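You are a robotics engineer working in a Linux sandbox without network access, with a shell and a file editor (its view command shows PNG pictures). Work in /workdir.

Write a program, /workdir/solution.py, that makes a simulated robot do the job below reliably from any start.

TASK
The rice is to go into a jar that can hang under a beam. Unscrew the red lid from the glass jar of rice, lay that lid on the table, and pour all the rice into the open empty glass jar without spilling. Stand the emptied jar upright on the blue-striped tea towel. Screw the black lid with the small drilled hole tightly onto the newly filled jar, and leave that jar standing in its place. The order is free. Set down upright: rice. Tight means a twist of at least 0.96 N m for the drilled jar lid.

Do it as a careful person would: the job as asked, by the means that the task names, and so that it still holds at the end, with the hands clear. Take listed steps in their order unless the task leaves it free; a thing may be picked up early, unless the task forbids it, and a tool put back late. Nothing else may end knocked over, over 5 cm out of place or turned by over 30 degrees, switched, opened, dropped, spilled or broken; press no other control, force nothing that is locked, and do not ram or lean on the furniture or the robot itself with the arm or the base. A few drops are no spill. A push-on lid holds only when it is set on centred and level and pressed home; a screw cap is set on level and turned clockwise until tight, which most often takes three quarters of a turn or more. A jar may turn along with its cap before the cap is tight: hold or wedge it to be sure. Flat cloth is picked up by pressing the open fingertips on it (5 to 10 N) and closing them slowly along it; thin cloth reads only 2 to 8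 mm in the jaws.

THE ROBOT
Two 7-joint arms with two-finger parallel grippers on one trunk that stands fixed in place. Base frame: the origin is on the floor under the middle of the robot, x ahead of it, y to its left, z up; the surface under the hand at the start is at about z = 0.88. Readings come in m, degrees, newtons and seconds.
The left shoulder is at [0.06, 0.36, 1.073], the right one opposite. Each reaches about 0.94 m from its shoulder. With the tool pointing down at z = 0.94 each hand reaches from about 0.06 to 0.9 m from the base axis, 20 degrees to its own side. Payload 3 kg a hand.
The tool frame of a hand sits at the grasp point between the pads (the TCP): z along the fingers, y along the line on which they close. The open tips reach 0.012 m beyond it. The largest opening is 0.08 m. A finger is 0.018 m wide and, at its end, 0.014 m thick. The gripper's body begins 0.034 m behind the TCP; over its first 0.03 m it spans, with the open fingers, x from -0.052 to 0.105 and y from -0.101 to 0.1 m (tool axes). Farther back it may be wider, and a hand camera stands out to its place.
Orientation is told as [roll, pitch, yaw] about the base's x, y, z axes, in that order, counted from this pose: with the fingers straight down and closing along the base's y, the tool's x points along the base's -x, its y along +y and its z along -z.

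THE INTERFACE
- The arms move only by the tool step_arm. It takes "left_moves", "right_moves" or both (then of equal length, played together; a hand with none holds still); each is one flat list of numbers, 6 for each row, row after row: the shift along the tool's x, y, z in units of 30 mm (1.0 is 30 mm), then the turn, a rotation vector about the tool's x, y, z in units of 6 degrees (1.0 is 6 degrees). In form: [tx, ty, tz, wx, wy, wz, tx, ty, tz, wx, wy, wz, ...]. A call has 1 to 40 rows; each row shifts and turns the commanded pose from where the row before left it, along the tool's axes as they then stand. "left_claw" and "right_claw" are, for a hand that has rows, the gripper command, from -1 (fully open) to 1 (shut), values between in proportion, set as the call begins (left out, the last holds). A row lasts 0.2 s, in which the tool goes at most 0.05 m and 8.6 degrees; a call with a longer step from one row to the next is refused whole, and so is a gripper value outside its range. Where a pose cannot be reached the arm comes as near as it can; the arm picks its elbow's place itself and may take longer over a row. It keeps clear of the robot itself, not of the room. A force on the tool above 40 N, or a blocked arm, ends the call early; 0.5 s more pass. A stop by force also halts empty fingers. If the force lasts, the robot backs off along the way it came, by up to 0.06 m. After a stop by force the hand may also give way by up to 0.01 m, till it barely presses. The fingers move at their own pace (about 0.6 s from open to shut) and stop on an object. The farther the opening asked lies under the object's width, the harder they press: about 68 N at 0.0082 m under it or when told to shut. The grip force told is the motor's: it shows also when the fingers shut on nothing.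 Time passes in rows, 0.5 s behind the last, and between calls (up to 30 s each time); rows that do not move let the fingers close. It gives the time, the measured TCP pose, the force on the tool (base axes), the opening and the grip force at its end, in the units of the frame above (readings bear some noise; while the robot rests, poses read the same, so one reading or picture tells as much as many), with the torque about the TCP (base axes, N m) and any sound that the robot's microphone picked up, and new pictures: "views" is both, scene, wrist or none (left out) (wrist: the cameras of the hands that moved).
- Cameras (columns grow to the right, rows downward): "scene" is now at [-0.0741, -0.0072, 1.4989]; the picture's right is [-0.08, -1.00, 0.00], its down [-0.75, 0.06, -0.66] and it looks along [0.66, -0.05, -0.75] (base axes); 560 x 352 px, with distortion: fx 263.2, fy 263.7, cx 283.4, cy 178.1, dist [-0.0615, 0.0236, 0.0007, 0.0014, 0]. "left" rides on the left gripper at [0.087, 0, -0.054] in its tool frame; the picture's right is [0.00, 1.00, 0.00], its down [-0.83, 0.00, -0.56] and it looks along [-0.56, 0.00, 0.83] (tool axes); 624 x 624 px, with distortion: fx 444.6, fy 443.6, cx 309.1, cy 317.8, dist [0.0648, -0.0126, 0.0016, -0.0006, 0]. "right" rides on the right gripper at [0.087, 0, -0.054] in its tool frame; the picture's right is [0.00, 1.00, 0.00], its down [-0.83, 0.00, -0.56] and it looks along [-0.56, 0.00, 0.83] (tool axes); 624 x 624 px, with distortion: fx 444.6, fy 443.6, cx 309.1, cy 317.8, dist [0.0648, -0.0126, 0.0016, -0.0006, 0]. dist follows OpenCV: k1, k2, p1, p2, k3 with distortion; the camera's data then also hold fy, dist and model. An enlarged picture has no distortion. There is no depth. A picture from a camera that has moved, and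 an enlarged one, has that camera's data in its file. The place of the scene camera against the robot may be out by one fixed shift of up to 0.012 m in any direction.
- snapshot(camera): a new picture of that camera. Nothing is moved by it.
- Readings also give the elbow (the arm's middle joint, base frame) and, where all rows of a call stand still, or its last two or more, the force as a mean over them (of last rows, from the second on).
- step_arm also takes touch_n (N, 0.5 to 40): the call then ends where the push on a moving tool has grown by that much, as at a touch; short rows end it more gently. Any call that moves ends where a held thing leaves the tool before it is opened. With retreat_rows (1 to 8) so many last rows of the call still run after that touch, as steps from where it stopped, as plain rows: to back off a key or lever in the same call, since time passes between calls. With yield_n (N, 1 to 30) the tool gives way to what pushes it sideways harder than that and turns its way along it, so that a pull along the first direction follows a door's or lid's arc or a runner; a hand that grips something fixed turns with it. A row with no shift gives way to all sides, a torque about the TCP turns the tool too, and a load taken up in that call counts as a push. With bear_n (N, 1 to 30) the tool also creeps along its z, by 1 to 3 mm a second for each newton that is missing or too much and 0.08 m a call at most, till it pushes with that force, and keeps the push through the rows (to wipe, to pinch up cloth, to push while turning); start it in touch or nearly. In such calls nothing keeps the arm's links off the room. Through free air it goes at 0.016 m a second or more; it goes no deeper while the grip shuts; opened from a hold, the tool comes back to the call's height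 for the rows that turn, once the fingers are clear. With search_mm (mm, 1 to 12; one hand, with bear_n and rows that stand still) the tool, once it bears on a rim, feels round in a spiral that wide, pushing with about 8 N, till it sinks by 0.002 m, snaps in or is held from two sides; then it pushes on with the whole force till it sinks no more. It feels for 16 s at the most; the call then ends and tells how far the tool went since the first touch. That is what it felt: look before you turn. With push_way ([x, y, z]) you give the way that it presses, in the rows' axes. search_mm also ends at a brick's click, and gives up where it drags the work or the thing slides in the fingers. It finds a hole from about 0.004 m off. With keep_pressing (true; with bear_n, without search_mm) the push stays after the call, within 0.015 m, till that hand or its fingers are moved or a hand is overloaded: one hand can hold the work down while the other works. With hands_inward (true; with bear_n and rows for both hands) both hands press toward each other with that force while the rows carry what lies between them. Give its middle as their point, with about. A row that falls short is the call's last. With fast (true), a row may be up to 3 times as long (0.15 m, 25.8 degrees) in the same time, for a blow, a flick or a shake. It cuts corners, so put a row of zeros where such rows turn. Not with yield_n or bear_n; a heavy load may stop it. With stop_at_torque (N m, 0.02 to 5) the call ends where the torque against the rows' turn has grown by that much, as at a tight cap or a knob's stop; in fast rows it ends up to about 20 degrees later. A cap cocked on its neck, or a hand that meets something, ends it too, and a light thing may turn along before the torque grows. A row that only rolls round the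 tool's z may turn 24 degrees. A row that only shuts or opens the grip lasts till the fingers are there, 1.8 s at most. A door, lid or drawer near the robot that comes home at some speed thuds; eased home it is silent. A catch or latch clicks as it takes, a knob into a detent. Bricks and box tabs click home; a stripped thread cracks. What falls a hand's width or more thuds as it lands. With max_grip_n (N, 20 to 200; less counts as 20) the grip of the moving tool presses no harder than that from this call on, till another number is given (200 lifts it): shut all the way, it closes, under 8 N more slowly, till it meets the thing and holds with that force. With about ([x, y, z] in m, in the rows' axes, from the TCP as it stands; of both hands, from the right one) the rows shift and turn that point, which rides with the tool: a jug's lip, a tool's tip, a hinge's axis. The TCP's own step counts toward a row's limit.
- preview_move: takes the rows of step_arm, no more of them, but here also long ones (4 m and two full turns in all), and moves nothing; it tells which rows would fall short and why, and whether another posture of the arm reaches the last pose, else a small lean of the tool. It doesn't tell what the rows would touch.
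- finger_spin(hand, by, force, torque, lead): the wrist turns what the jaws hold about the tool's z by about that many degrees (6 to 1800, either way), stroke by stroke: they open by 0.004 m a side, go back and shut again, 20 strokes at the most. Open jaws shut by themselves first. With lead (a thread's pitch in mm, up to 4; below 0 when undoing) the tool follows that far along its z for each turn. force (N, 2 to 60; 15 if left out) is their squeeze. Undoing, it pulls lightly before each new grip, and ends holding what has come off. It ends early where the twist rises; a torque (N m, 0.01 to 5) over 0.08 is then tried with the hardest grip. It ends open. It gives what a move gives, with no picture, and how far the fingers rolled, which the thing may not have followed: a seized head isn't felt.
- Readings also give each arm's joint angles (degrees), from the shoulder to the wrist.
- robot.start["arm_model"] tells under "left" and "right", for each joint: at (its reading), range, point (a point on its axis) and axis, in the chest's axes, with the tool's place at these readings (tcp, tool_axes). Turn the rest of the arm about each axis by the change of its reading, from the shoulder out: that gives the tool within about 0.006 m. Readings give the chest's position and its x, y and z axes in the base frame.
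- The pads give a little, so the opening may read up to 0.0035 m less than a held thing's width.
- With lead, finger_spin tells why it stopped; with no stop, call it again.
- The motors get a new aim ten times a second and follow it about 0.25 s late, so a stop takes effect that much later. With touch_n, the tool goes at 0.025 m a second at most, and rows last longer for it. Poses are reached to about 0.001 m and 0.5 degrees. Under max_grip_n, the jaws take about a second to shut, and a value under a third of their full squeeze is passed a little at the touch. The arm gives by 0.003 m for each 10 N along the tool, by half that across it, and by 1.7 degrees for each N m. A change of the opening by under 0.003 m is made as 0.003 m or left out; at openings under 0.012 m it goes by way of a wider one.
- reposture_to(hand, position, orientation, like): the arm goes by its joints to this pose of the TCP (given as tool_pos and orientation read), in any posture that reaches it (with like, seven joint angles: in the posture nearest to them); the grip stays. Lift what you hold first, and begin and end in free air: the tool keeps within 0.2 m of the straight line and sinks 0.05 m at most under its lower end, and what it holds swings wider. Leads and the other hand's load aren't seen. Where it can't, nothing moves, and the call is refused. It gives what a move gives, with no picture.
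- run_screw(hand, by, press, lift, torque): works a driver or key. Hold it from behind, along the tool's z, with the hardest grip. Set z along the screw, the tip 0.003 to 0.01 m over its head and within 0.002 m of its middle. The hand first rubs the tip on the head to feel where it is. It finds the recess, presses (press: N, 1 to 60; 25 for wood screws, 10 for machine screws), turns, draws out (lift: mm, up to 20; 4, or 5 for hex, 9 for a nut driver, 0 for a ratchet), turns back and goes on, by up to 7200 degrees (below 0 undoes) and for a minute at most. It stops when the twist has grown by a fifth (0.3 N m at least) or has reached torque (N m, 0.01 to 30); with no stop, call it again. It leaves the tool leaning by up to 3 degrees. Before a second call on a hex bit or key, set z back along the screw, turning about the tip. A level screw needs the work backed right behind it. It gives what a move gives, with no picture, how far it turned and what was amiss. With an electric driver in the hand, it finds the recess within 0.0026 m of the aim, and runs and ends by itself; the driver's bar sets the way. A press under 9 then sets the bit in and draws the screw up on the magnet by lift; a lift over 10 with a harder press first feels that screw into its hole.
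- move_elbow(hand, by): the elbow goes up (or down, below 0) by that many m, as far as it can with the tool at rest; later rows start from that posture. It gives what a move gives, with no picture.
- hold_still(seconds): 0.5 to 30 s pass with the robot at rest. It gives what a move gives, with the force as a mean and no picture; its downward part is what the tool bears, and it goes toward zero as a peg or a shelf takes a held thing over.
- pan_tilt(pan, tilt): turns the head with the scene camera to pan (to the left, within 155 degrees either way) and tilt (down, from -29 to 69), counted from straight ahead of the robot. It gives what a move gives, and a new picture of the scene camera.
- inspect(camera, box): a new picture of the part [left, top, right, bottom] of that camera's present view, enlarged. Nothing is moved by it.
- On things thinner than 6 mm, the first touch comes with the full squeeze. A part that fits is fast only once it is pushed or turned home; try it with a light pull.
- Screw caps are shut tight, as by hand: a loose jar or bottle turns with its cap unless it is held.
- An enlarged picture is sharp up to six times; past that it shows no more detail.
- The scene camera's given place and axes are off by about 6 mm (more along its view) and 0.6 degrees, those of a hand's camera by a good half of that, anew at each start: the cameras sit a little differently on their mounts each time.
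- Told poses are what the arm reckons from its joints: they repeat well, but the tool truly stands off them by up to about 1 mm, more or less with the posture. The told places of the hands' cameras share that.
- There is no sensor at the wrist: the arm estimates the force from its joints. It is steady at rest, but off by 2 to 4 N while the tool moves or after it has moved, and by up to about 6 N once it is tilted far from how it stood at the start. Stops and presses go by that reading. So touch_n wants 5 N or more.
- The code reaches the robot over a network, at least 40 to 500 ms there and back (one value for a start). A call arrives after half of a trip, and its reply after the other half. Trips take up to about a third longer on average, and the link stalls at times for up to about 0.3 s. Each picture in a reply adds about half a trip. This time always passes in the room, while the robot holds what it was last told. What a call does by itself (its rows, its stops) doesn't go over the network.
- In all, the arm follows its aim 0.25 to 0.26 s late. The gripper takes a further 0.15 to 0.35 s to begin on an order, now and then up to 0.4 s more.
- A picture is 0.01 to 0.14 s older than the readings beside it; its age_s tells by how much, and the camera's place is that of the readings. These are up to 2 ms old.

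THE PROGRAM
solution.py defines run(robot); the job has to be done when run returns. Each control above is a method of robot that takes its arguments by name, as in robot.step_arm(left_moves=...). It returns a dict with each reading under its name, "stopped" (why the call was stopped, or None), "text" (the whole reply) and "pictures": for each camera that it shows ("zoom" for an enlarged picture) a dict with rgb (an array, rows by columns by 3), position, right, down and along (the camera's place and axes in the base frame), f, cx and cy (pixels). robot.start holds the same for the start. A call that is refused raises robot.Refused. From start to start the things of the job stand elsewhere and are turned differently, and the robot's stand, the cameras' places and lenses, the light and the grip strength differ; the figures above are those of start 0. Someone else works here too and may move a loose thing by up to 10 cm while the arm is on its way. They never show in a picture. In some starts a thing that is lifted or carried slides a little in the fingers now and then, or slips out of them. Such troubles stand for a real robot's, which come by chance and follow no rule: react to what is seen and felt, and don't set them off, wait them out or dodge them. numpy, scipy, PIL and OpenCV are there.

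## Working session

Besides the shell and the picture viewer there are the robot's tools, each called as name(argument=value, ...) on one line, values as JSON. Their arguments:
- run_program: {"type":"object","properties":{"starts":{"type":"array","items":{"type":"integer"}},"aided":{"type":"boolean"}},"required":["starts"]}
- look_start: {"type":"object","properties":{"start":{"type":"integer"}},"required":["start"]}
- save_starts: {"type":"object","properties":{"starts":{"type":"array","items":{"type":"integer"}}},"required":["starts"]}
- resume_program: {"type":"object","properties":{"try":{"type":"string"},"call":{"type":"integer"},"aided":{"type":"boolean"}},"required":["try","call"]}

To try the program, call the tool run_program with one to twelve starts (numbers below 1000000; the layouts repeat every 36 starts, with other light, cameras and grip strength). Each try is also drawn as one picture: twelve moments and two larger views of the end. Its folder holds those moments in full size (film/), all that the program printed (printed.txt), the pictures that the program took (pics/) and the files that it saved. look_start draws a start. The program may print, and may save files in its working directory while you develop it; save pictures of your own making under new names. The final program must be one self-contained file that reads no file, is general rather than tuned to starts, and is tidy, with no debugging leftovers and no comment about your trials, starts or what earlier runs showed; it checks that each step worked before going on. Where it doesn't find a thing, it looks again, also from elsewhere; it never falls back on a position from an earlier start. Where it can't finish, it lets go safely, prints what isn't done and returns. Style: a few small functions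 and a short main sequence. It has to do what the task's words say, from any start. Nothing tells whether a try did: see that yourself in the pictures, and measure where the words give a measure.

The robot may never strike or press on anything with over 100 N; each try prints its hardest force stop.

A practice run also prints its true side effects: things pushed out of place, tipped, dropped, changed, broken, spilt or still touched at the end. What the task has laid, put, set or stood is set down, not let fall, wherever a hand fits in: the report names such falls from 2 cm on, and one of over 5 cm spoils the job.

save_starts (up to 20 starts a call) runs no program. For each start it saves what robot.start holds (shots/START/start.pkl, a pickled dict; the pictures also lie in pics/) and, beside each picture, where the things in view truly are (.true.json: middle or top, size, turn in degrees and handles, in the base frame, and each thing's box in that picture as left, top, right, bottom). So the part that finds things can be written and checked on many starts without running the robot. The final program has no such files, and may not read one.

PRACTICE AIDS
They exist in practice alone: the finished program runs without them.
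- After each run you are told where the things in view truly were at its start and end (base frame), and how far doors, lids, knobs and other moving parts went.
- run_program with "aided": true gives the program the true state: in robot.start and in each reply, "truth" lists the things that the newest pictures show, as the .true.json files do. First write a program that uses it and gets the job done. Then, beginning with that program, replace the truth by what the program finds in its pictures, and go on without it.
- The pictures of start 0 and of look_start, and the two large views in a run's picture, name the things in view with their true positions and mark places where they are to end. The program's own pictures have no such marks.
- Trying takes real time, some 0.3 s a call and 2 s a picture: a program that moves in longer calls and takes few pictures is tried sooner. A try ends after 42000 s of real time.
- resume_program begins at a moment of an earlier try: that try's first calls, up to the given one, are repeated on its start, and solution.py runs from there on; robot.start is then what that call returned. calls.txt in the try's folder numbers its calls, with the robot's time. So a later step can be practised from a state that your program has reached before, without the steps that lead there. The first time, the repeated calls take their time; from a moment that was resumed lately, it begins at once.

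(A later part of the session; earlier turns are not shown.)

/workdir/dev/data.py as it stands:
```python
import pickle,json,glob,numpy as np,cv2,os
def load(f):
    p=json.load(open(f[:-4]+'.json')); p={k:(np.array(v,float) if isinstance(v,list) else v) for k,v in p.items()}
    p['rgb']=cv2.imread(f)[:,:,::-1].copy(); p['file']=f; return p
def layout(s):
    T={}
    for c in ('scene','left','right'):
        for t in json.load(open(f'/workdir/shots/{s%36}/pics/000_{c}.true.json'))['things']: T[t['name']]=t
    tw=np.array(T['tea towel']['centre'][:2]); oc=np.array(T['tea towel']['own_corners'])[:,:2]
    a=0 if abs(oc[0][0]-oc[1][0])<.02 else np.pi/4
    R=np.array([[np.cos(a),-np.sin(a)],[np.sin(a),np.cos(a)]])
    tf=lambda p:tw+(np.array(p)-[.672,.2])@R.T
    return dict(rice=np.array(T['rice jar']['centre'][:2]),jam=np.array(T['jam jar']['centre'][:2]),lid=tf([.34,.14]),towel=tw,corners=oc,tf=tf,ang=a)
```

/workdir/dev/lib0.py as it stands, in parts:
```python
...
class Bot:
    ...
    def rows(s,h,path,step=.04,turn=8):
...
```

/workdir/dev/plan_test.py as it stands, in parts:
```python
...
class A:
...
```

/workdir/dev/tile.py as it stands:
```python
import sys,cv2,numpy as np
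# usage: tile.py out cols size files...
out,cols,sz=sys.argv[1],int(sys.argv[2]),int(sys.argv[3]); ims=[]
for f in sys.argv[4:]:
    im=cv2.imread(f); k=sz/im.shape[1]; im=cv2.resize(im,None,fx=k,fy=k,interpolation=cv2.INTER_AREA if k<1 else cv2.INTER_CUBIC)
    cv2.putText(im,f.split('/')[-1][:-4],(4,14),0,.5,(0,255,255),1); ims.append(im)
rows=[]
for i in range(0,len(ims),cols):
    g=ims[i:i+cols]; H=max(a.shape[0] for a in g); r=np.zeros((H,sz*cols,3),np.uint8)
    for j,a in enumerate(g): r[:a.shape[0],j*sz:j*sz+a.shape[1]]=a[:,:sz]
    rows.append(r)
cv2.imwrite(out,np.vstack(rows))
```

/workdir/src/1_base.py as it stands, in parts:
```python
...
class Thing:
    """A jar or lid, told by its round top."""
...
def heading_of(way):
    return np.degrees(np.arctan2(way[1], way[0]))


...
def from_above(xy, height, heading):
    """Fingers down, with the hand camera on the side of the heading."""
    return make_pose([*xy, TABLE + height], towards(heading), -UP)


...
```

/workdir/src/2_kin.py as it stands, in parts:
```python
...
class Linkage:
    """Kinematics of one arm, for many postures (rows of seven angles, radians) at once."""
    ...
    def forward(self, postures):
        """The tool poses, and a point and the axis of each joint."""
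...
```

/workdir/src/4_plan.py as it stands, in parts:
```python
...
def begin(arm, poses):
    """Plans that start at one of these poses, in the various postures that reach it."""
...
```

View /workdir/dev/v.png

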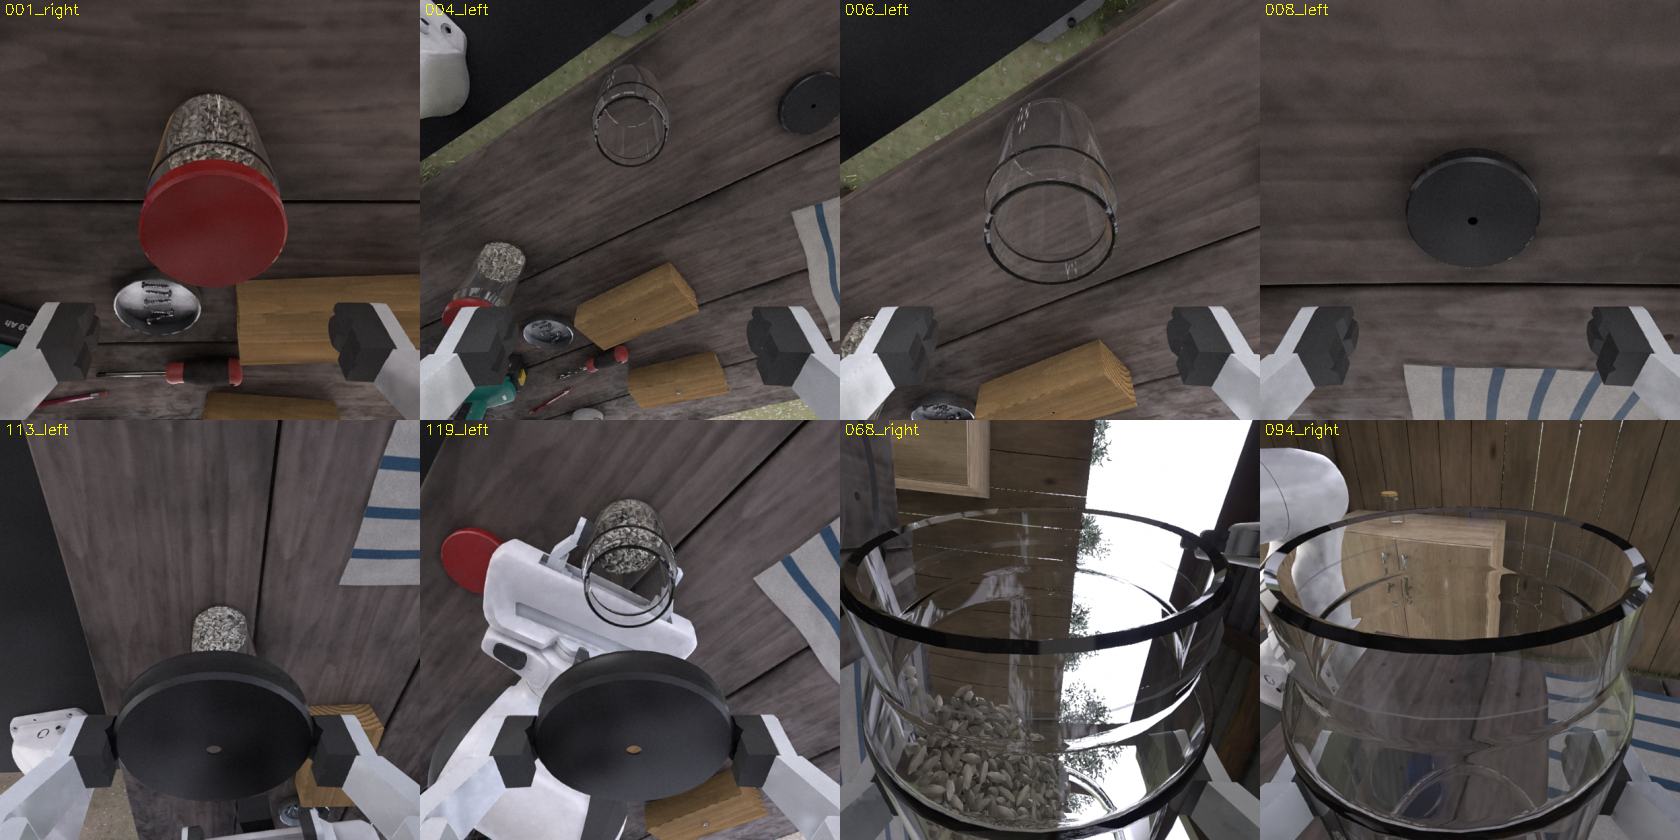

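```bash
cd /workdir && cat > src/3_vision.py <<'E'
# ---------------------------------------------------------------- vision

# The circles that show on each kind of thing: (radius, depth under its top, weight).
LID_CIRCLES = [(0.0328, 0, 0.75), (0.034, LID_HEIGHT, 0.25)]
JAR_CIRCLES = [(0.0285, 0, 0.3), (0.0308, 0, 0.3), (0.0345, 0.027, 0.3), (0.035, JAR_HEIGHT, 0.1)]


def level_grid(middle, span, step):
    """Points on the table top, up to span from middle."""
    offsets = np.arange(-round(span / step), round(span / step) + 1) * step
    x, y = np.meshgrid(middle[0] + offsets, middle[1] + offsets, indexing="ij")
    return np.dstack([x, y, np.full_like(x, TABLE)])


def colours_at(picture, points):
    """The picture's colours at a grid of points, and which of the points it shows."""
    rays = points - picture["position"]
    depth = np.maximum(rays @ picture["along"], 1e-3)
    x, y = rays @ picture["right"] / depth, rays @ picture["down"] / depth
    k1, k2, p1, p2, _ = picture.get("dist", np.zeros(5))
    square = np.minimum(x * x + y * y, 3)
    bend = 1 + k1 * square + k2 * square ** 2
    column = picture["cx"] + picture["f"] * (x * bend + 2 * p1 * x * y + p2 * (square + 2 * x * x))
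    row = picture["cy"] + picture.get("fy", picture["f"]) * (y * bend + 2 * p2 * x * y + p1 * (square + 2 * y * y))
    rgb = picture["rgb"].astype(np.float32)
    shown = (column > 0) & (row > 0) & (column < rgb.shape[1] - 1) & (row < rgb.shape[0] - 1)
    return cv2.remap(rgb, column.astype(np.float32), row.astype(np.float32), cv2.INTER_LINEAR,
                     borderMode=cv2.BORDER_REPLICATE), shown


def circle_match(picture, grid, radius):
    """For each grid point, how well the edges round it follow a circle (0 to 1)."""
    step = np.linalg.norm(grid[0, 1] - grid[0, 0])
    colours, shown = colours_at(picture, grid)
    light = cv2.GaussianBlur(np.log(colours + 12), (0, 0), 0.8)
    slope = np.gradient(light, axis=0) + 1j * np.gradient(light, axis=1)
    edges = shown * (slope ** 2).sum(2) / ((np.abs(slope) ** 2).sum(2) + 0.04 ** 2)
    reach = int(radius / step) + 3
    row, column = np.mgrid[-reach:reach + 1, -reach:reach + 1]
    band = np.exp(-0.5 * (np.hypot(row, column) - radius / step) ** 2)
    circle = band / band.sum() * np.exp(2j * np.arctan2(column, row))
    return cv2.filter2D(edges.real, -1, circle.real) + cv2.filter2D(edges.imag, -1, circle.imag)


def likeness(picture, grid, thing):
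    """For each grid point, how much it looks as if the thing stood there."""
    circles = JAR_CIRCLES if thing.colour == "glass" else LID_CIRCLES
    score = sum(weight * circle_match(picture, grid + (thing.top - depth) * UP, radius)
                for radius, depth, weight in circles)
    colours, _ = colours_at(picture, grid + thing.top * UP)
    size = int(0.04 / np.linalg.norm(grid[0, 1] - grid[0, 0]))
    red, green, blue = cv2.split(cv2.blur(colours, (size, size)))
    is_red = red > 1.6 * green
    is_black = (red < 1.15 * blue) & (green < 100)
    return score * {"red": is_red, "black": is_black, "glass": ~is_red}[thing.colour]


def best_place(pictures, grid, thing):
    """Where in the grid the thing shows best, and how well."""
    score = np.max([likeness(picture, grid, thing) for picture in pictures], axis=0)
    peak = np.unravel_index(score.argmax(), score.shape)
    return grid[peak][:2], score[peak]


E
cat > dev/vis_test.py <<'E'
import pickle,time
for f in ('1_base','3_vision'): exec(open(f'src/{f}.py').read())
exec(open('dev/data.py').read())
np.set_printoptions(precision=1,suppress=True,linewidth=200)
G=level_grid((.5,-.1),.5,.00125)
for s in (36,39,45,54,62,71):
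    D=pickle.load(open(f'runs/011_start{s}/survey.pkl','rb')); L=layout(s)
    for key,th in (('rice',Thing('r','red',.127)),('jam',Thing('j','glass',.125)),('lid',Thing('l','black',.011))):
        out=f'{s} {key:4s}'
        for k in ('a_scene','b_scene','a_zoom','b_zoom'):
            S=likeness(D[k],G,th); d=np.linalg.norm(G[...,:2]-L[key],axis=-1)
            n=np.where(d<.03,S,0); i=np.unravel_index(n.argmax(),n.shape); f=np.where(d>.03,S,0); j=np.unravel_index(f.argmax(),f.shape)
            out+=' | %.2f %5.1f %5.1f false %.2f (%.2f %.2f)'%(n.max(),*((G[i][:2]-L[key])*1e3 if n.max()>0 else (0,0)),f.max(),*G[j][:2])
        print(out)
P='runs/003_start0/pics/'
for f,c,th in ((P+'001_right.png',[.339,-.392],Thing('r','red',.127)),(P+'006_left.png',[.226,-.087],Thing('j','glass',.125)),(P+'004_left.png',[.226,-.087],Thing('j','glass',.125)),(P+'008_left.png',[.34,.09],Thing('l','black',.011)),('runs/010_start23/pics/119_left.png',[.355,.027],Thing('j','glass',.125))):
    t=time.time(); G=level_grid(c,.17,.0005); S=likeness(load(f),G,th); d=np.linalg.norm(G[...,:2]-c,axis=-1); i=np.unravel_index(S.argmax(),S.shape)
    print(f,'%.2f'%S.max(),(G[i][:2]-c)*1e3,'beyond 7mm %.2f, 30mm %.2f'%(S[d>.007].max(),S[d>.03].max()),'%.1fs'%(time.time()-t))
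E
python3 dev/vis_test.py
```

```text
36 rice | 0.58  13.5  -8.0 false 0.22 (0.36 -0.41) | 0.55  12.2  -3.0 false 0.17 (0.36 -0.41) | 0.00   0.0   0.0 false -0.00 (0.00 -0.60) | 0.64   9.7  -4.2 false 0.10 (0.32 -0.37)
36 jam  | 0.51   9.0  -0.5 false 0.38 (0.27 0.08) | 0.50   6.5   2.0 false 0.48 (0.26 0.07) | 0.33   9.0  -0.5 false 0.44 (0.27 0.08) | 0.49   5.3   2.0 false 0.29 (0.27 -0.33)
36 lid  | 0.65  10.0   1.3 false 0.52 (0.31 -0.11) | 0.63   5.0   3.8 false 0.49 (0.30 -0.10) | 0.61  10.0   1.3 false 0.38 (0.31 -0.11) | 0.42   5.0   2.5 false 0.55 (0.30 -0.10)
39 rice | 0.66  -9.7  18.5 false 0.43 (0.68 -0.26) | 0.60  -3.5  17.2 false 0.32 (0.68 -0.26) | 0.66  -9.7  17.2 false 0.40 (0.68 -0.26) | 0.62  -4.7  17.2 false 0.38 (0.68 -0.26)
39 jam  | 0.27 -13.3  18.5 false 0.37 (0.32 0.11) | 0.29  -9.5  17.2 false 0.42 (0.32 0.11) | 0.35 -13.3  14.8 false 0.33 (0.32 0.11) | 0.32  -7.0  16.0 false 0.35 (0.32 0.11)
39 lid  | 0.57 -10.9  10.7 false 0.39 (0.69 -0.26) | 0.55  -5.9  11.9 false 0.43 (0.69 -0.26) | 0.57 -12.2  10.7 false 0.45 (0.82 -0.12) | 0.60  -7.2  11.9 false 0.38 (0.82 -0.10)
45 rice | 0.48   7.7   6.5 false 0.19 (0.38 -0.35) | 0.44   2.7   5.2 false 0.18 (0.38 -0.36) | 0.00   0.0   0.0 false 0.11 (0.62 -0.23) | 0.56   7.7   5.2 false 0.26 (0.38 -0.36)
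45 jam  | 0.31   2.5   7.2 false 0.33 (0.34 0.12) | 0.31   6.2   8.5 false 0.34 (0.34 0.11) | 0.47   3.8   6.0 false 0.29 (0.34 0.12) | 0.50   5.0   3.5 false 0.31 (0.34 0.11)
45 lid  | 0.58   3.7   6.0 false 0.35 (0.63 -0.40) | 0.50   5.0   4.7 false 0.33 (0.63 -0.40) | 0.51   3.7   4.7 false 0.31 (0.50 0.03) | 0.50   3.7   3.5 false 0.35 (0.63 -0.40)
54 rice | 0.48  10.5  -9.3 false 0.18 (0.92 -0.02) | 0.40   5.5 -10.5 false 0.17 (0.64 -0.06) | 0.59  11.7  -8.0 false 0.20 (0.65 -0.06) | 0.59   3.0 -10.5 false 0.23 (0.64 -0.06)
54 jam  | 0.18  12.2 -13.5 false 0.37 (0.45 0.04) | 0.20   8.5  -7.2 false 0.37 (0.44 0.03) | 0.19  14.8 -12.2 false 0.29 (0.88 -0.17) | 0.28   7.2 -11.0 false 0.32 (0.87 -0.17)
54 lid  | 0.51   9.3  -5.8 false 0.37 (0.71 -0.06) | 0.56   1.8  -9.6 false 0.31 (0.59 0.36) | 0.54   8.1  -7.1 false 0.37 (0.69 -0.06) | 0.49  -0.7 -10.8 false 0.34 (0.69 -0.06)
62 rice | 0.72  -8.2  11.0 false 0.22 (0.23 -0.18) | 0.69  -5.8  18.5 false 0.29 (0.23 -0.18) | 0.22  -8.2  11.0 false 0.11 (0.23 -0.18) | 0.72  -5.8  17.2 false 0.26 (0.23 -0.18)
62 jam  | 0.43  -9.5  16.5 false 0.38 (0.25 0.21) | 0.46  -5.8  24.0 false 0.42 (0.25 0.21) | 0.55 -12.0  16.5 false 0.39 (0.25 0.21) | 0.13  -7.0  22.7 false 0.28 (0.18 -0.16)
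62 lid  | 0.61 -16.3  17.5 false 0.51 (0.47 0.17) | 0.61 -11.3  25.0 false 0.51 (0.24 -0.19) | 0.56 -15.0  16.2 false 0.49 (0.47 0.17) | 0.00  16.2 -10.0 false 0.33 (0.51 -0.28)
71 rice | 0.61  16.7  -1.5 false 0.20 (0.26 0.04) | 0.60  19.2  -5.2 false 0.27 (0.26 0.04) | 0.59  15.5  -1.5 false 0.15 (0.26 0.05) | 0.36  21.8  -6.5 false 0.22 (0.26 0.04)
71 jam  | 0.35  25.0  -3.0 false 0.46 (0.28 0.12) | 0.36  27.5  -4.3 false 0.35 (0.28 0.10) | 0.51  23.7  -3.0 false 0.42 (0.28 0.12) | 0.49  27.5  -6.8 false 0.44 (0.47 0.06)
71 lid  | 0.58  18.7   2.2 false 0.44 (0.24 0.04) | 0.54  22.5  -2.8 false 0.49 (0.24 0.04) | 0.52  18.7   2.2 false 0.42 (0.58 0.07) | 0.30  23.7  -4.0 false 0.41 (0.54 -0.42)
runs/003_start0/pics/001_right.png 0.62 [-2.5  1.5] beyond 7mm 0.35, 30mm 0.08 0.3s
runs/003_start0/pics/006_left.png 0.68 [2.  1.5] beyond 7mm 0.32, 30mm 0.13 0.4s
runs/003_start0/pics/004_left.png 0.67 [1.5 2. ] beyond 7mm 0.36, 30mm 0.21 0.4s
runs/003_start0/pics/008_left.png 0.50 [1.  1.5] beyond 7mm 0.22, 30mm 0.14 0.2s
runs/010_start23/pics/119_left.png 0.56 [1.  1.5] beyond 7mm 0.37, 30mm 0.19 0.5s
```

```bash
cd /workdir
cat > dev/post.py <<'E'
exec(open('dev/plan_test.py').read().split('for s in (map')[0])
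st=pickle.load(open('shots/0/start.pkl','rb')); r=A(st,'right'); l=A(st,'left')
for p,h in (((.2,-.22),180),((.5,-.52),-90),((.45,-.3),180),((.62,-.1),0)):
    ps=begin(r,[from_above(p,.47,h)]); ps.sort(key=lambda p:abs(p.postures[0][2])+abs(p.postures[0][4]))
    print(p,h,[np.degrees(x.postures[0]).round() for x in ps[:2]])
for q in ([-50,-30,0,112,0,98,-70],[50,-45,0,120,0,105,50],[-20,0,0,80,0,100,-110],[20,10,0,70,0,100,-130]):
  for a in (r,l):
    P=a.links.forward(np.radians([q]))[0][0]; print(a.name,q,P[:3,3],heading_of(P[:3,0]).round(),P[:3,2])
for s in range(0,36,4):
    st=pickle.load(open(f'shots/{s}/start.pkl','rb')); print(s,st['left_tool_pos'],st['right_tool_pos'],st['left_orientation'])
E
python3 dev/post.py
```

```text
(0.2, -0.22) 180 [array([ 35., -54.,   4., 120.,   3., 114.,  39.]), array([ 31., -54.,   5., 120.,   5., 114.,  36.])]
(0.5, -0.52) -90 [array([ -10.,  -11.,   -9.,   89.,   -2.,  102., -109.]), array([ -34.,  -11.,   12.,   89.,    2.,  102., -112.])]
(0.45, -0.3) 180 [array([  5., -24.,   3., 101.,   1., 102.,   8.]), array([ 13., -24.,  -3., 101.,  -1., 102.,  10.])]
(0.62, -0.1) 0 [array([  23.,   28.,    3.,   35.,   -2.,  117., -155.]), array([  27.,   38.,   -6.,   18.,    5.,  124., -156.])]
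right [-50, -30, 0, 112, 0, 98, -70] [ 0.3  -0.64  1.32] -160.0 [-0.  0. -1.]
left [-50, -30, 0, 112, 0, 98, -70] [0.3  0.64 1.32] 160.0 [-0. -0. -1.]
right [50, -45, 0, 120, 0, 105, 50] [ 0.24 -0.15  1.33] -180.0 [-0. -0. -1.]
left [50, -45, 0, 120, 0, 105, 50] [0.24 0.15 1.33] -180.0 [-0.  0. -1.]
right [-20, 0, 0, 80, 0, 100, -110] [ 0.56 -0.54  1.33] -90.0 [-0.  0. -1.]
left [-20, 0, 0, 80, 0, 100, -110] [0.56 0.54 1.33] 90.0 [-0.  0. -1.]
right [20, 10, 0, 70, 0, 100, -130] [ 0.61 -0.16  1.31] -30.0 [-0.  0. -1.]
left [20, 10, 0, 70, 0, 100, -130] [0.61 0.16 1.31] 30.0 [-0.  0. -1.]
0 [0.4099, 0.0264, 1.3393] [0.3637, -0.3797, 1.3385] [0.0, 0.0, 0.0]
4 [0.4502, 0.18, 1.3592] [0.4421, -0.1987, 1.3667] [0.0, 0.0, 0.0]
8 [0.4541, 0.2564, 1.3429] [0.4638, -0.1429, 1.3249] [0.0, -0.1, -0.1]
12 [0.4842, 0.0302, 1.2922] [0.4306, -0.4576, 1.3291] [0.0, 0.0, 0.0]
16 [0.516, 0.0779, 1.3156] [0.4675, -0.3439, 1.2899] [0.0, 0.0, 0.0]
20 [0.4693, 0.1221, 1.3371] [0.4931, -0.3224, 1.3163] [0.0, 0.0, 0.0]
24 [0.4076, 0.327, 1.2901] [0.47, -0.1182, 1.3091] [0.2, 0.2, 0.0]
28 [0.5404, 0.1961, 1.3369] [0.452, -0.2756, 1.2971] [-0.2, 0.0, 0.0]
32 [0.4772, 0.2276, 1.297] [0.4675, -0.1292, 1.3668] [0.0, 0.0, 0.0]
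```

```bash
cd /workdir && cat > /tmp/exp.py <<'E'
def run(robot):
    st=robot.start; L={h:Linkage(st['arm_model'][h],st['chest position']) for h in ('left','right')}
    def go(h,q):
        P=L[h].forward(np.radians([q]))[0][0]
        o=robot.reposture_to(hand=h,position=P[:3,3].tolist(),orientation=Rotation.from_matrix(P[:3,:3]@np.diag([-1,1,-1])).as_euler('xyz',degrees=True).tolist(),like=q)
        if o['stopped'] or np.abs(np.array(o[h+'_joint angles'])-q).max()>3: print(o['stopped'],o[h+'_joint angles'])
    for h in L: go(h,[-25,-12,0,92,0,100,-115])
    for h in L: robot.snapshot(camera=h)
    for h in L:
        go(h,[35,-54,0,120,0,114,35]); robot.snapshot(camera=h)
        if h=='right' and abs(st['left_tool_pos'][0]-.41)<.03:
            go(h,[20,10,0,70,0,60,-130]); robot.snapshot(camera=h)
        go(h,[-25,-12,0,92,0,100,-115])
E
cat src/1_base.py src/2_kin.py /tmp/exp.py > solution.py
```

```text
(no output)
```

run_program(starts=[0,49,52,54,61,64], aided=true)

```text
start 0: the program ran to its end; ended at 28 s after 12 calls; force stops 0; side effects: none; picture: runs/012_start0/film.png
truly, at the start (base frame, m): rice jar middle [0.339, -0.392, 0.942], turned 103.0 degrees; jam jar middle [0.226, -0.087, 0.942], turned -48.0 degrees; tea towel middle [0.672, 0.15, 0.881], its own corners [[0.488, 0.279, 0.882], [0.486, 0.036, 0.881], [0.847, 0.027, 0.882], [0.85, 0.27, 0.882]], 100% lying open; jar lid middle [0.339, -0.392, 1.001], turned 103.0 degrees; gear slider middle [0.564, -0.64, 1.133], slid to 0.0 (shut 0.0, open 0.01); drill driver chuck middle [0.613, -0.555, 1.098], turned to 0.0 degrees (shut 0.0, open 360.0); drill driver direction switch middle [0.568, -0.626, 1.062], slid to 0.004 (shut -0.004, open 0.004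); drill driver trigger middle [0.58, -0.613, 1.043], slid to -0.0 (shut 0.0, open 0.009); drill driver middle [0.56, -0.636, 1.017], turned 55.0 degrees
truly, at the end (base frame, m): rice jar middle [0.339, -0.392, 0.942], turned 103.0 degrees; jam jar middle [0.226, -0.087, 0.942], turned -48.0 degrees; tea towel middle [0.672, 0.15, 0.881], its own corners [[0.488, 0.279, 0.882], [0.486, 0.036, 0.881], [0.847, 0.027, 0.882], [0.85, 0.27, 0.882]], 100% lying open; gear slider middle [0.564, -0.64, 1.133], slid to 0.0 (shut 0.0, open 0.01); drill driver chuck middle [0.613, -0.555, 1.098], turned to 0.0 degrees (shut 0.0, open 360.0); drill driver direction switch middle [0.568, -0.626, 1.062], slid to 0.004 (shut -0.004, open 0.004); drill driver middle [0.56, -0.636, 1.017], turned 55.0 degrees; drill driver trigger middle [0.58, -0.613, 1.043], slid to -0.0 (shut 0.0, open 0.009); jar lid middle [0.339, -0.392, 1.001], turned 103.0 degrees; drill driver battery release middle [0.602, -0.574, 0.91], turned to -0.0 degrees (shut 0.0, open 10.0); battery pack middle [0.574, -0.623, 0.906], turned 53.0 degrees
truly, parts that move: gear slider slides from 0 (shut) to 10 (open) mm: 0 at the start, 0 to 0 on the way, 0 at the end; drill driver chuck turns from 0 (shut) to 360 (open) degrees: 0 at the start, 0 to 0 on the way, 0 at the end; drill driver direction switch slides from -4 (shut) to 4 (open) mm: 4 at the start, 4 to 4 on the way, 4 at the end; drill driver trigger slides from 0 (shut) to 9 (open) mm: -0 at the start, -0 to -0 on the way, -0 at the end; drill driver battery release turns from 0 (shut) to 10 (open) degrees: -0 at the start, -0 to -0 on the way, -0 at the end

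start 49: the program ran to its end; ended at 27 s after 10 calls; force stops 0; side effects: none; picture: runs/012_start49/film.png
truly, at the start (base frame, m): rice jar middle [0.74, -0.359, 0.942], turned 121.0 degrees; jam jar middle [0.664, -0.059, 0.942], turned -170.0 degrees; tea towel middle [0.688, 0.333, 0.881], its own corners [[0.466, 0.295, 0.882], [0.637, 0.122, 0.881], [0.898, 0.371, 0.882], [0.728, 0.544, 0.882]], 100% lying open
truly, at the end (base frame, m): rice jar middle [0.74, -0.359, 0.942], turned 121.0 degrees; jam jar middle [0.664, -0.059, 0.942], turned -170.0 degrees; tea towel middle [0.688, 0.333, 0.881], its own corners [[0.466, 0.295, 0.882], [0.637, 0.122, 0.881], [0.898, 0.371, 0.882], [0.728, 0.544, 0.882]], 100% lying open
None [-21.5, -12.0, -3.0, 92.0, -0.4, 100.0, -114.3]
None [-21.6, -12.0, -2.9, 91.9, -0.4, 100.1, -114.4]

start 52: the program ran to its end; ended at 31 s after 12 calls; force stops 0; side effects: none; picture: runs/012_start52/film.png
truly, at the start (base frame, m): rice jar middle [0.215, -0.168, 0.942], turned -89.0 degrees; jam jar middle [0.425, -0.189, 0.942], turned -155.0 degrees; tea towel middle [0.672, 0.199, 0.881], its own corners [[0.488, 0.329, 0.882], [0.486, 0.086, 0.881], [0.847, 0.077, 0.882], [0.85, 0.32, 0.882]], 100% lying open; drill driver chuck middle [0.613, -0.505, 1.098], turned to 0.0 degrees (shut 0.0, open 360.0); gear slider middle [0.564, -0.591, 1.133], slid to 0.0 (shut 0.0, open 0.01); drill driver direction switch middle [0.567, -0.576, 1.062], slid to 0.004 (shut -0.004, open 0.004); drill driver trigger middle [0.58, -0.563, 1.043], slid to -0.0 (shut 0.0, open 0.009); drill driver middle [0.56, -0.586, 1.017], turned 55.0 degrees
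truly, at the end (base frame, m): rice jar middle [0.215, -0.168, 0.942], turned -89.0 degrees; jam jar middle [0.425, -0.189, 0.942], turned -155.0 degrees; tea towel middle [0.672, 0.199, 0.881], its own corners [[0.488, 0.329, 0.882], [0.486, 0.086, 0.881], [0.847, 0.077, 0.882], [0.85, 0.32, 0.882]], 100% lying open; gear slider middle [0.564, -0.591, 1.133], slid to 0.0 (shut 0.0, open 0.01); drill driver chuck middle [0.613, -0.505, 1.098], turned to 0.0 degrees (shut 0.0, open 360.0); drill driver direction switch middle [0.567, -0.576, 1.062], slid to 0.004 (shut -0.004, open 0.004); drill driver middle [0.56, -0.586, 1.017], turned 55.0 degrees; drill driver trigger middle [0.58, -0.563, 1.043], slid to -0.0 (shut 0.0, open 0.009); battery pack middle [0.574, -0.573, 0.906], turned 53.0 degrees; drill driver battery release middle [0.602, -0.524, 0.91], turned to -0.0 degrees (shut 0.0, open 10.0)
truly, parts that move: drill driver chuck turns from 0 (shut) to 360 (open) degrees: 0 at the start, 0 to 0 on the way, 0 at the end; gear slider slides from 0 (shut) to 10 (open) mm: 0 at the start, 0 to 0 on the way, 0 at the end; drill driver direction switch slides from -4 (shut) to 4 (open) mm: 4 at the start, 4 to 4 on the way, 4 at the end; drill driver trigger slides from 0 (shut) to 9 (open) mm: -0 at the start, -0 to -0 on the way, -0 at the end; drill driver battery release turns from 0 (shut) to 10 (open) degrees: -0 at the start, -0 to -0 on the way, -0 at the end
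None [-20.7, -12.0, -3.7, 91.9, -0.6, 100.1, -114.2]

start 54: the program ran to its end; ended at 27 s after 10 calls; force stops 0; side effects: none; picture: runs/012_start54/film.png
truly, at the start (base frame, m): rice jar middle [0.682, -0.052, 0.942], turned -68.0 degrees; jam jar middle [0.754, -0.274, 0.942], turned -151.0 degrees; tea towel middle [0.758, 0.333, 0.881], its own corners [[0.537, 0.295, 0.882], [0.707, 0.122, 0.881], [0.969, 0.371, 0.882], [0.799, 0.544, 0.882]], 100% lying open; jar lid middle [0.682, -0.052, 1.001], turned -68.0 degrees
truly, at the end (base frame, m): rice jar middle [0.682, -0.052, 0.942], turned -68.0 degrees; jam jar middle [0.754, -0.274, 0.942], turned -151.0 degrees; tea towel middle [0.758, 0.333, 0.881], its own corners [[0.537, 0.295, 0.882], [0.707, 0.122, 0.881], [0.969, 0.371, 0.882], [0.799, 0.544, 0.882]], 100% lying open
None [-21.7, -11.7, -2.8, 91.6, -0.5, 100.4, -114.3]

start 61: the program ran to its end; ended at 25 s after 10 calls; force stops 0; side effects: none; picture: runs/012_start61/film.png
truly, at the start (base frame, m): rice jar middle [0.298, -0.297, 0.942], turned 25.0 degrees; jam jar middle [0.518, 0.094, 0.942], turned -51.0 degrees; tea towel middle [0.672, 0.299, 0.881], its own corners [[0.488, 0.429, 0.882], [0.486, 0.186, 0.881], [0.847, 0.177, 0.882], [0.85, 0.42, 0.882]], 100% lying open; drill driver chuck middle [0.613, -0.405, 1.098], turned to 0.0 degrees (shut 0.0, open 360.0); gear slider middle [0.564, -0.491, 1.133], slid to 0.0 (shut 0.0, open 0.01); drill driver trigger middle [0.58, -0.463, 1.043], slid to -0.0 (shut 0.0, open 0.009); timber block middle [0.54, -0.11, 0.902], turned -86.0 degrees; drill driver middle [0.56, -0.486, 1.017], turned 55.0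 degrees; jar lid middle [0.298, -0.297, 1.001], turned 25.0 degrees
truly, at the end (base frame, m): rice jar middle [0.298, -0.297, 0.942], turned 25.0 degrees; jam jar middle [0.518, 0.094, 0.942], turned -51.0 degrees; tea towel middle [0.672, 0.299, 0.881], its own corners [[0.488, 0.429, 0.882], [0.486, 0.186, 0.881], [0.847, 0.177, 0.882], [0.85, 0.42, 0.882]], 100% lying open; gear slider middle [0.564, -0.491, 1.133], slid to 0.0 (shut 0.0, open 0.01); drill driver middle [0.56, -0.486, 1.017], turned 55.0 degrees; drill driver chuck middle [0.613, -0.405, 1.098], turned to 0.0 degrees (shut 0.0, open 360.0); drill driver trigger middle [0.58, -0.463, 1.043], slid to -0.0 (shut 0.0, open 0.009)
truly, parts that move: drill driver chuck turns from 0 (shut) to 360 (open) degrees: 0 at the start, 0 to 0 on the way, 0 at the end; gear slider slides from 0 (shut) to 10 (open) mm: 0 at the start, 0 to 0 on the way, 0 at the end; drill driver trigger slides from 0 (shut) to 9 (open) mm: -0 at the start, -0 to -0 on the way, -0 at the end; drill driver direction switch slides from -4 (shut) to 4 (open) mm: 4 at the start, 4 to 4 on the way, 4 at the end
None [-19.7, -12.1, -4.5, 92.1, -0.8, 99.9, -114.5]

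start 64: the program ran to its end; ended at 28 s after 10 calls; force stops 0; side effects: none; picture: runs/012_start64/film.png
truly, at the start (base frame, m): rice jar middle [0.608, -0.266, 0.942], turned 58.0 degrees; jam jar middle [0.45, -0.067, 0.942], turned 101.0 degrees; tea towel middle [0.546, 0.404, 0.881], its own corners [[0.325, 0.366, 0.882], [0.495, 0.192, 0.881], [0.757, 0.441, 0.882], [0.587, 0.615, 0.882]], 100% lying open; jar lid middle [0.608, -0.266, 1.001], turned 58.0 degrees
truly, at the end (base frame, m): rice jar middle [0.608, -0.266, 0.942], turned 58.0 degrees; jam jar middle [0.45, -0.067, 0.942], turned 101.0 degrees; tea towel middle [0.546, 0.404, 0.881], its own corners [[0.325, 0.366, 0.882], [0.495, 0.192, 0.881], [0.757, 0.441, 0.882], [0.587, 0.615, 0.882]], 100% lying open
None [-19.6, -12.0, -4.6, 91.9, -0.8, 100.2, -114.2]
None [-21.9, -12.1, -2.7, 92.0, -0.5, 99.9, -114.7]
```

```bash
cd /workdir && ls runs/012_start0/pics/*.png runs/012_start54/pics/*.png; python3 dev/tile.py dev/v.png 5 340 $(ls runs/012_start0/pics/*.png | grep -v /000_) $(ls runs/012_start54/pics/*.png| grep -v /000_) runs/012_start54/pics/000_right.png $(ls runs/012_start61/pics/*.png| grep -v /000_)
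```

```text
runs/012_start0/pics/000_left.png
runs/012_start0/pics/000_right.png
runs/012_start0/pics/000_scene.png
runs/012_start0/pics/004_left.png
runs/012_start0/pics/005_right.png
runs/012_start0/pics/007_left.png
runs/012_start0/pics/011_right.png
runs/012_start0/pics/014_right.png
runs/012_start54/pics/000_left.png
runs/012_start54/pics/000_right.png
runs/012_start54/pics/000_scene.png
runs/012_start54/pics/004_left.png
runs/012_start54/pics/005_right.png
runs/012_start54/pics/007_left.png
runs/012_start54/pics/012_right.png
```

View /workdir/dev/v.png

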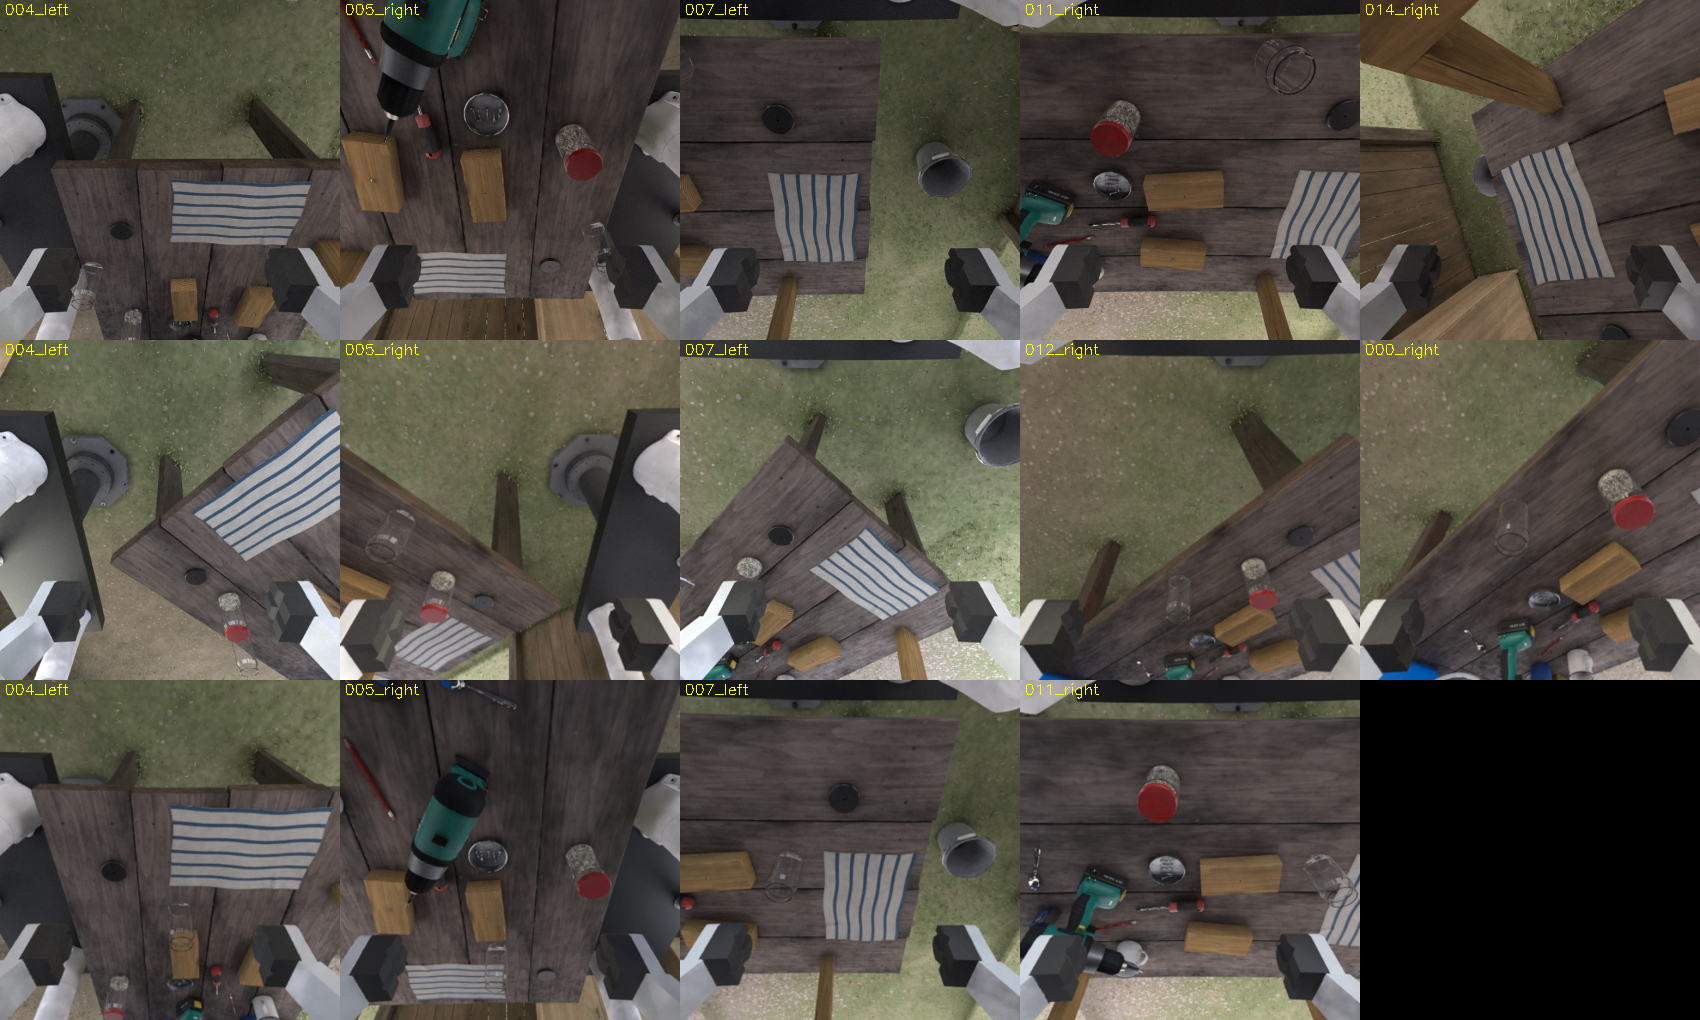

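```bash
cd /workdir && python3 - <<'E'
s=open('src/3_vision.py').read()
s=s.replace('''    shown = (column > 0) & (row > 0) & (column < rgb.shape[1] - 1) & (row < rgb.shape[0] - 1)
''','''    shown = (column > 0) & (row > 0) & (column < rgb.shape[1] - 1) & (row < FINGERS_FROM * len(rgb))
''').replace('''

def level_grid''','''FINGERS_FROM = 0.72     # under this share of a hand camera's picture are its own fingers


def level_grid''',1)
s=s[:s.index('def best_place')]+'''def peak(grid, score):
    best = np.unravel_index(score.argmax(), score.shape)
    return grid[best][:2], score[best]


def towel_depth(pictures, grid):
    """For each grid point, how far inside the edge of the blue-striped towel it lies."""
    step = np.linalg.norm(grid[0, 1] - grid[0, 0])
    window = np.ones((int(0.03 / step) | 1,) * 2, np.uint8)
    stripes = np.zeros(grid.shape[:2], np.uint8)
    for picture in pictures:
        colours, shown = colours_at(picture, grid)
        red, _, blue = cv2.split(colours)
        between_light = cv2.morphologyEx(red, cv2.MORPH_CLOSE, window) > 1.6 * red + 10
        stripes |= shown & between_light & (blue > 1.4 * red + 10)
    labels, _ = ndimage.label(cv2.dilate(stripes, window, iterations=2))
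    sizes = np.bincount(labels.ravel(), stripes.ravel())
    towel = np.zeros_like(stripes)
    if sizes.max() * step ** 2 > 0.002:
        outline = cv2.convexHull(cv2.findNonZero(stripes * (labels == sizes.argmax())))
        cv2.fillConvexPoly(towel, outline, 1)
    return ndimage.distance_transform_edt(towel) * step


def bare_table(picture, grid, sample):
    """A picture that is 1 where this one has the colour that the table has at the sample points."""
    light = np.log(cv2.medianBlur(picture["rgb"], 9) + 6.0)
    colours, shown = colours_at({**picture, "rgb": light}, grid)
    if not (shown & sample).any():
        return {**picture, "rgb": np.zeros(light.shape[:2])}
    red, green, blue = cv2.split(light - np.median(colours[shown & sample], axis=0))
    return {**picture, "rgb": (np.hypot(red - green, blue - green) < 0.13) & (np.abs(green) < 0.55)}


def clutter_heights(masks, grid):
    """How high anything can stand on each grid point without hiding table that was seen."""
    hidden, heights = np.ones(grid.shape[:2], bool), np.zeros(grid.shape[:2])
    for height in np.arange(0, 0.3, 0.01):
        views = [colours_at(mask, grid + height * UP) for mask in masks]
        hidden &= np.any([shown for _, shown in views], axis=0)
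        hidden &= ~np.any([shown & (bare > 0.5) for bare, shown in views], axis=0)
        heights += 0.01 * hidden
    return heights


'''
open('src/3_vision.py','w').write(s)
E
cat > dev/vis_test.py <<'E'
import pickle,time,glob
for f in ('1_base','3_vision'): exec(open(f'src/{f}.py').read())
exec(open('dev/data.py').read())
np.set_printoptions(precision=1,suppress=True,linewidth=200)
G=level_grid((.5,-.1),.5,.00125); C=level_grid((.5,-.1),.7,.01); W=level_grid((.5,-.1),.7,.0025); rows=[]
for s in (0,49,52,54,61,64):
    pics=[load(f) for f in sorted(glob.glob(f'runs/012_start{s}/pics/*.png')) if 'scene' not in f][:6]; L=layout(s)
    for key,th in (('rice',Thing('r','red',.127)),('jam',Thing('j','glass',.125)),('lid',Thing('l','black',.011))):
        out=f'{s} {key:4s}'; t=time.time()
        SS=np.sort([ndimage.maximum_filter(likeness(p,G,th),9) for p in pics],axis=0); d=np.linalg.norm(G[...,:2]-L[key],axis=-1)
        for S in (SS[-1],SS[-2:].mean(0),SS[-3:].mean(0)):
            S=cv2.blur(S,(7,7)); xy,v=peak(G,S*(d<.03)); xf,vf=peak(G,S*(d>.03))
            out+=' | %.2f %5.1f %5.1f false %.2f (%.2f %.2f)'%(v,*((xy-L[key])*1e3),vf,*xf)
        print(out,'%.1fs'%(time.time()-t))
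    near=np.min([np.linalg.norm(C[...,:2]-L[k],axis=-1) for k in('rice','jam','lid')],0)
    M=[bare_table(p,C,(near>.05)&(near<.1)) for p in pics]; H=clutter_heights(M,C); T=towel_depth(pics,W)[::4,::4]
    im=cv2.applyColorMap((H/.3*255).astype(np.uint8),cv2.COLORMAP_JET); im[H==0]=60; im[(T>0)&(T<.012)]=255; im[T>.075]=200; im[(near>.03)&(near<.04)]=(255,0,255)
    rows.append(cv2.resize(im[::-1,::-1],None,fx=4,fy=4,interpolation=0))
cv2.imwrite('dev/v.png',np.vstack([np.hstack(rows[:3]),np.hstack(rows[3:])]))
E
python3 dev/vis_test.py
```

```text
0 rice | 0.82  -2.8  -0.5 false 0.20 (0.32 -0.37) | 0.76  -2.8   0.8 false 0.14 (0.32 -0.37) | 0.72  -1.5  -0.5 false 0.10 (0.32 -0.37) 1.9s
0 jam  | 0.59  -3.5  -0.5 false 0.41 (0.52 -0.50) | 0.31  -2.3  -0.5 false 0.28 (0.52 0.28) | 0.22  -1.0  -0.5 false 0.22 (0.52 0.27) 3.4s
0 lid  | 0.69  -0.0   1.3 false 0.41 (0.52 -0.46) | 0.66   3.7   1.3 false 0.40 (0.52 -0.46) | 0.58   2.5   1.3 false 0.39 (0.52 -0.46) 1.8s
49 rice | 0.71  -1.2  -2.2 false 0.15 (0.71 -0.36) | 0.67   0.0   1.5 false 0.09 (0.77 -0.37) | 0.44   0.0   1.5 false 0.06 (0.77 -0.37) 1.9s
49 jam  | 0.58   1.0  -4.8 false 0.43 (0.48 0.08) | 0.52   1.0  -3.5 false 0.25 (0.49 0.09) | 0.37   1.0  -3.5 false 0.18 (0.49 0.20) 3.3s
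49 lid  | 0.73  -0.7  -4.6 false 0.51 (0.29 -0.39) | 0.73  -0.7  -4.6 false 0.38 (0.66 -0.06) | 0.65  -0.7  -2.1 false 0.27 (0.53 0.37) 1.6s
52 rice | 0.79   3.8   1.8 false 0.24 (0.23 -0.20) | 0.52   2.5   1.8 false 0.12 (0.23 -0.20) | 0.34   2.5   1.8 false 0.08 (0.23 -0.20) 1.8s
52 jam  | 0.53   3.7   0.3 false 0.50 (0.52 -0.41) | 0.47   3.7   0.3 false 0.31 (0.53 -0.40) | 0.42   1.3   0.3 false 0.23 (0.53 -0.40) 3.5s
52 lid  | 0.70  -2.5  -2.8 false 0.53 (0.45 -0.25) | 0.66   1.2  -0.3 false 0.40 (0.42 -0.19) | 0.58  -0.0  -0.3 false 0.38 (0.42 -0.19) 1.9s
54 rice | 0.70  -3.3   0.7 false 0.23 (0.66 -0.03) | 0.69  -3.3   3.2 false 0.13 (0.66 -0.03) | 0.46  -3.3   3.2 false 0.09 (0.66 -0.03) 1.8s
54 jam  | 0.49  -1.5  -2.2 false 0.38 (0.52 0.08) | 0.47   2.2   0.2 false 0.24 (0.52 0.08) | 0.33   2.2   0.2 false 0.18 (0.53 0.08) 3.1s
54 lid  | 0.73  -0.7   2.9 false 0.47 (0.29 -0.39) | 0.69  -1.9   5.4 false 0.28 (0.60 0.38) | 0.66  -0.7   6.7 false 0.27 (0.60 0.38) 1.9s
61 rice | 0.81   3.3  -6.8 false 0.22 (0.27 -0.29) | 0.69   3.3  -0.5 false 0.17 (0.32 -0.32) | 0.46   3.3  -0.5 false 0.12 (0.32 -0.32) 1.8s
61 jam  | 0.50  -0.5  -4.0 false 0.48 (0.52 -0.28) | 0.47  -0.5  -2.8 false 0.31 (0.52 -0.27) | 0.45   0.8  -2.8 false 0.22 (0.53 -0.27) 3.3s
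61 lid  | 0.72  -2.5  -2.8 false 0.48 (0.56 0.07) | 0.70  -0.0  -2.8 false 0.42 (0.55 -0.30) | 0.54  -0.0  -2.8 false 0.37 (0.55 -0.30) 1.8s
64 rice | 0.79  -3.0  -1.5 false 0.22 (0.60 -0.30) | 0.70  -0.5  -1.5 false 0.19 (0.58 -0.26) | 0.60  -0.5  -1.5 false 0.13 (0.58 -0.26) 1.8s
64 jam  | 0.60   0.0  -6.8 false 0.39 (0.38 0.24) | 0.58   0.0  -3.0 false 0.24 (0.38 0.24) | 0.56  -1.3  -3.0 false 0.17 (0.38 0.24) 3.0s
64 lid  | 0.70   2.6  -5.6 false 0.51 (0.47 -0.13) | 0.61  -1.2  -5.6 false 0.39 (0.87 -0.14) | 0.52  -1.2  -5.6 false 0.35 (0.87 -0.14) 1.8s
```

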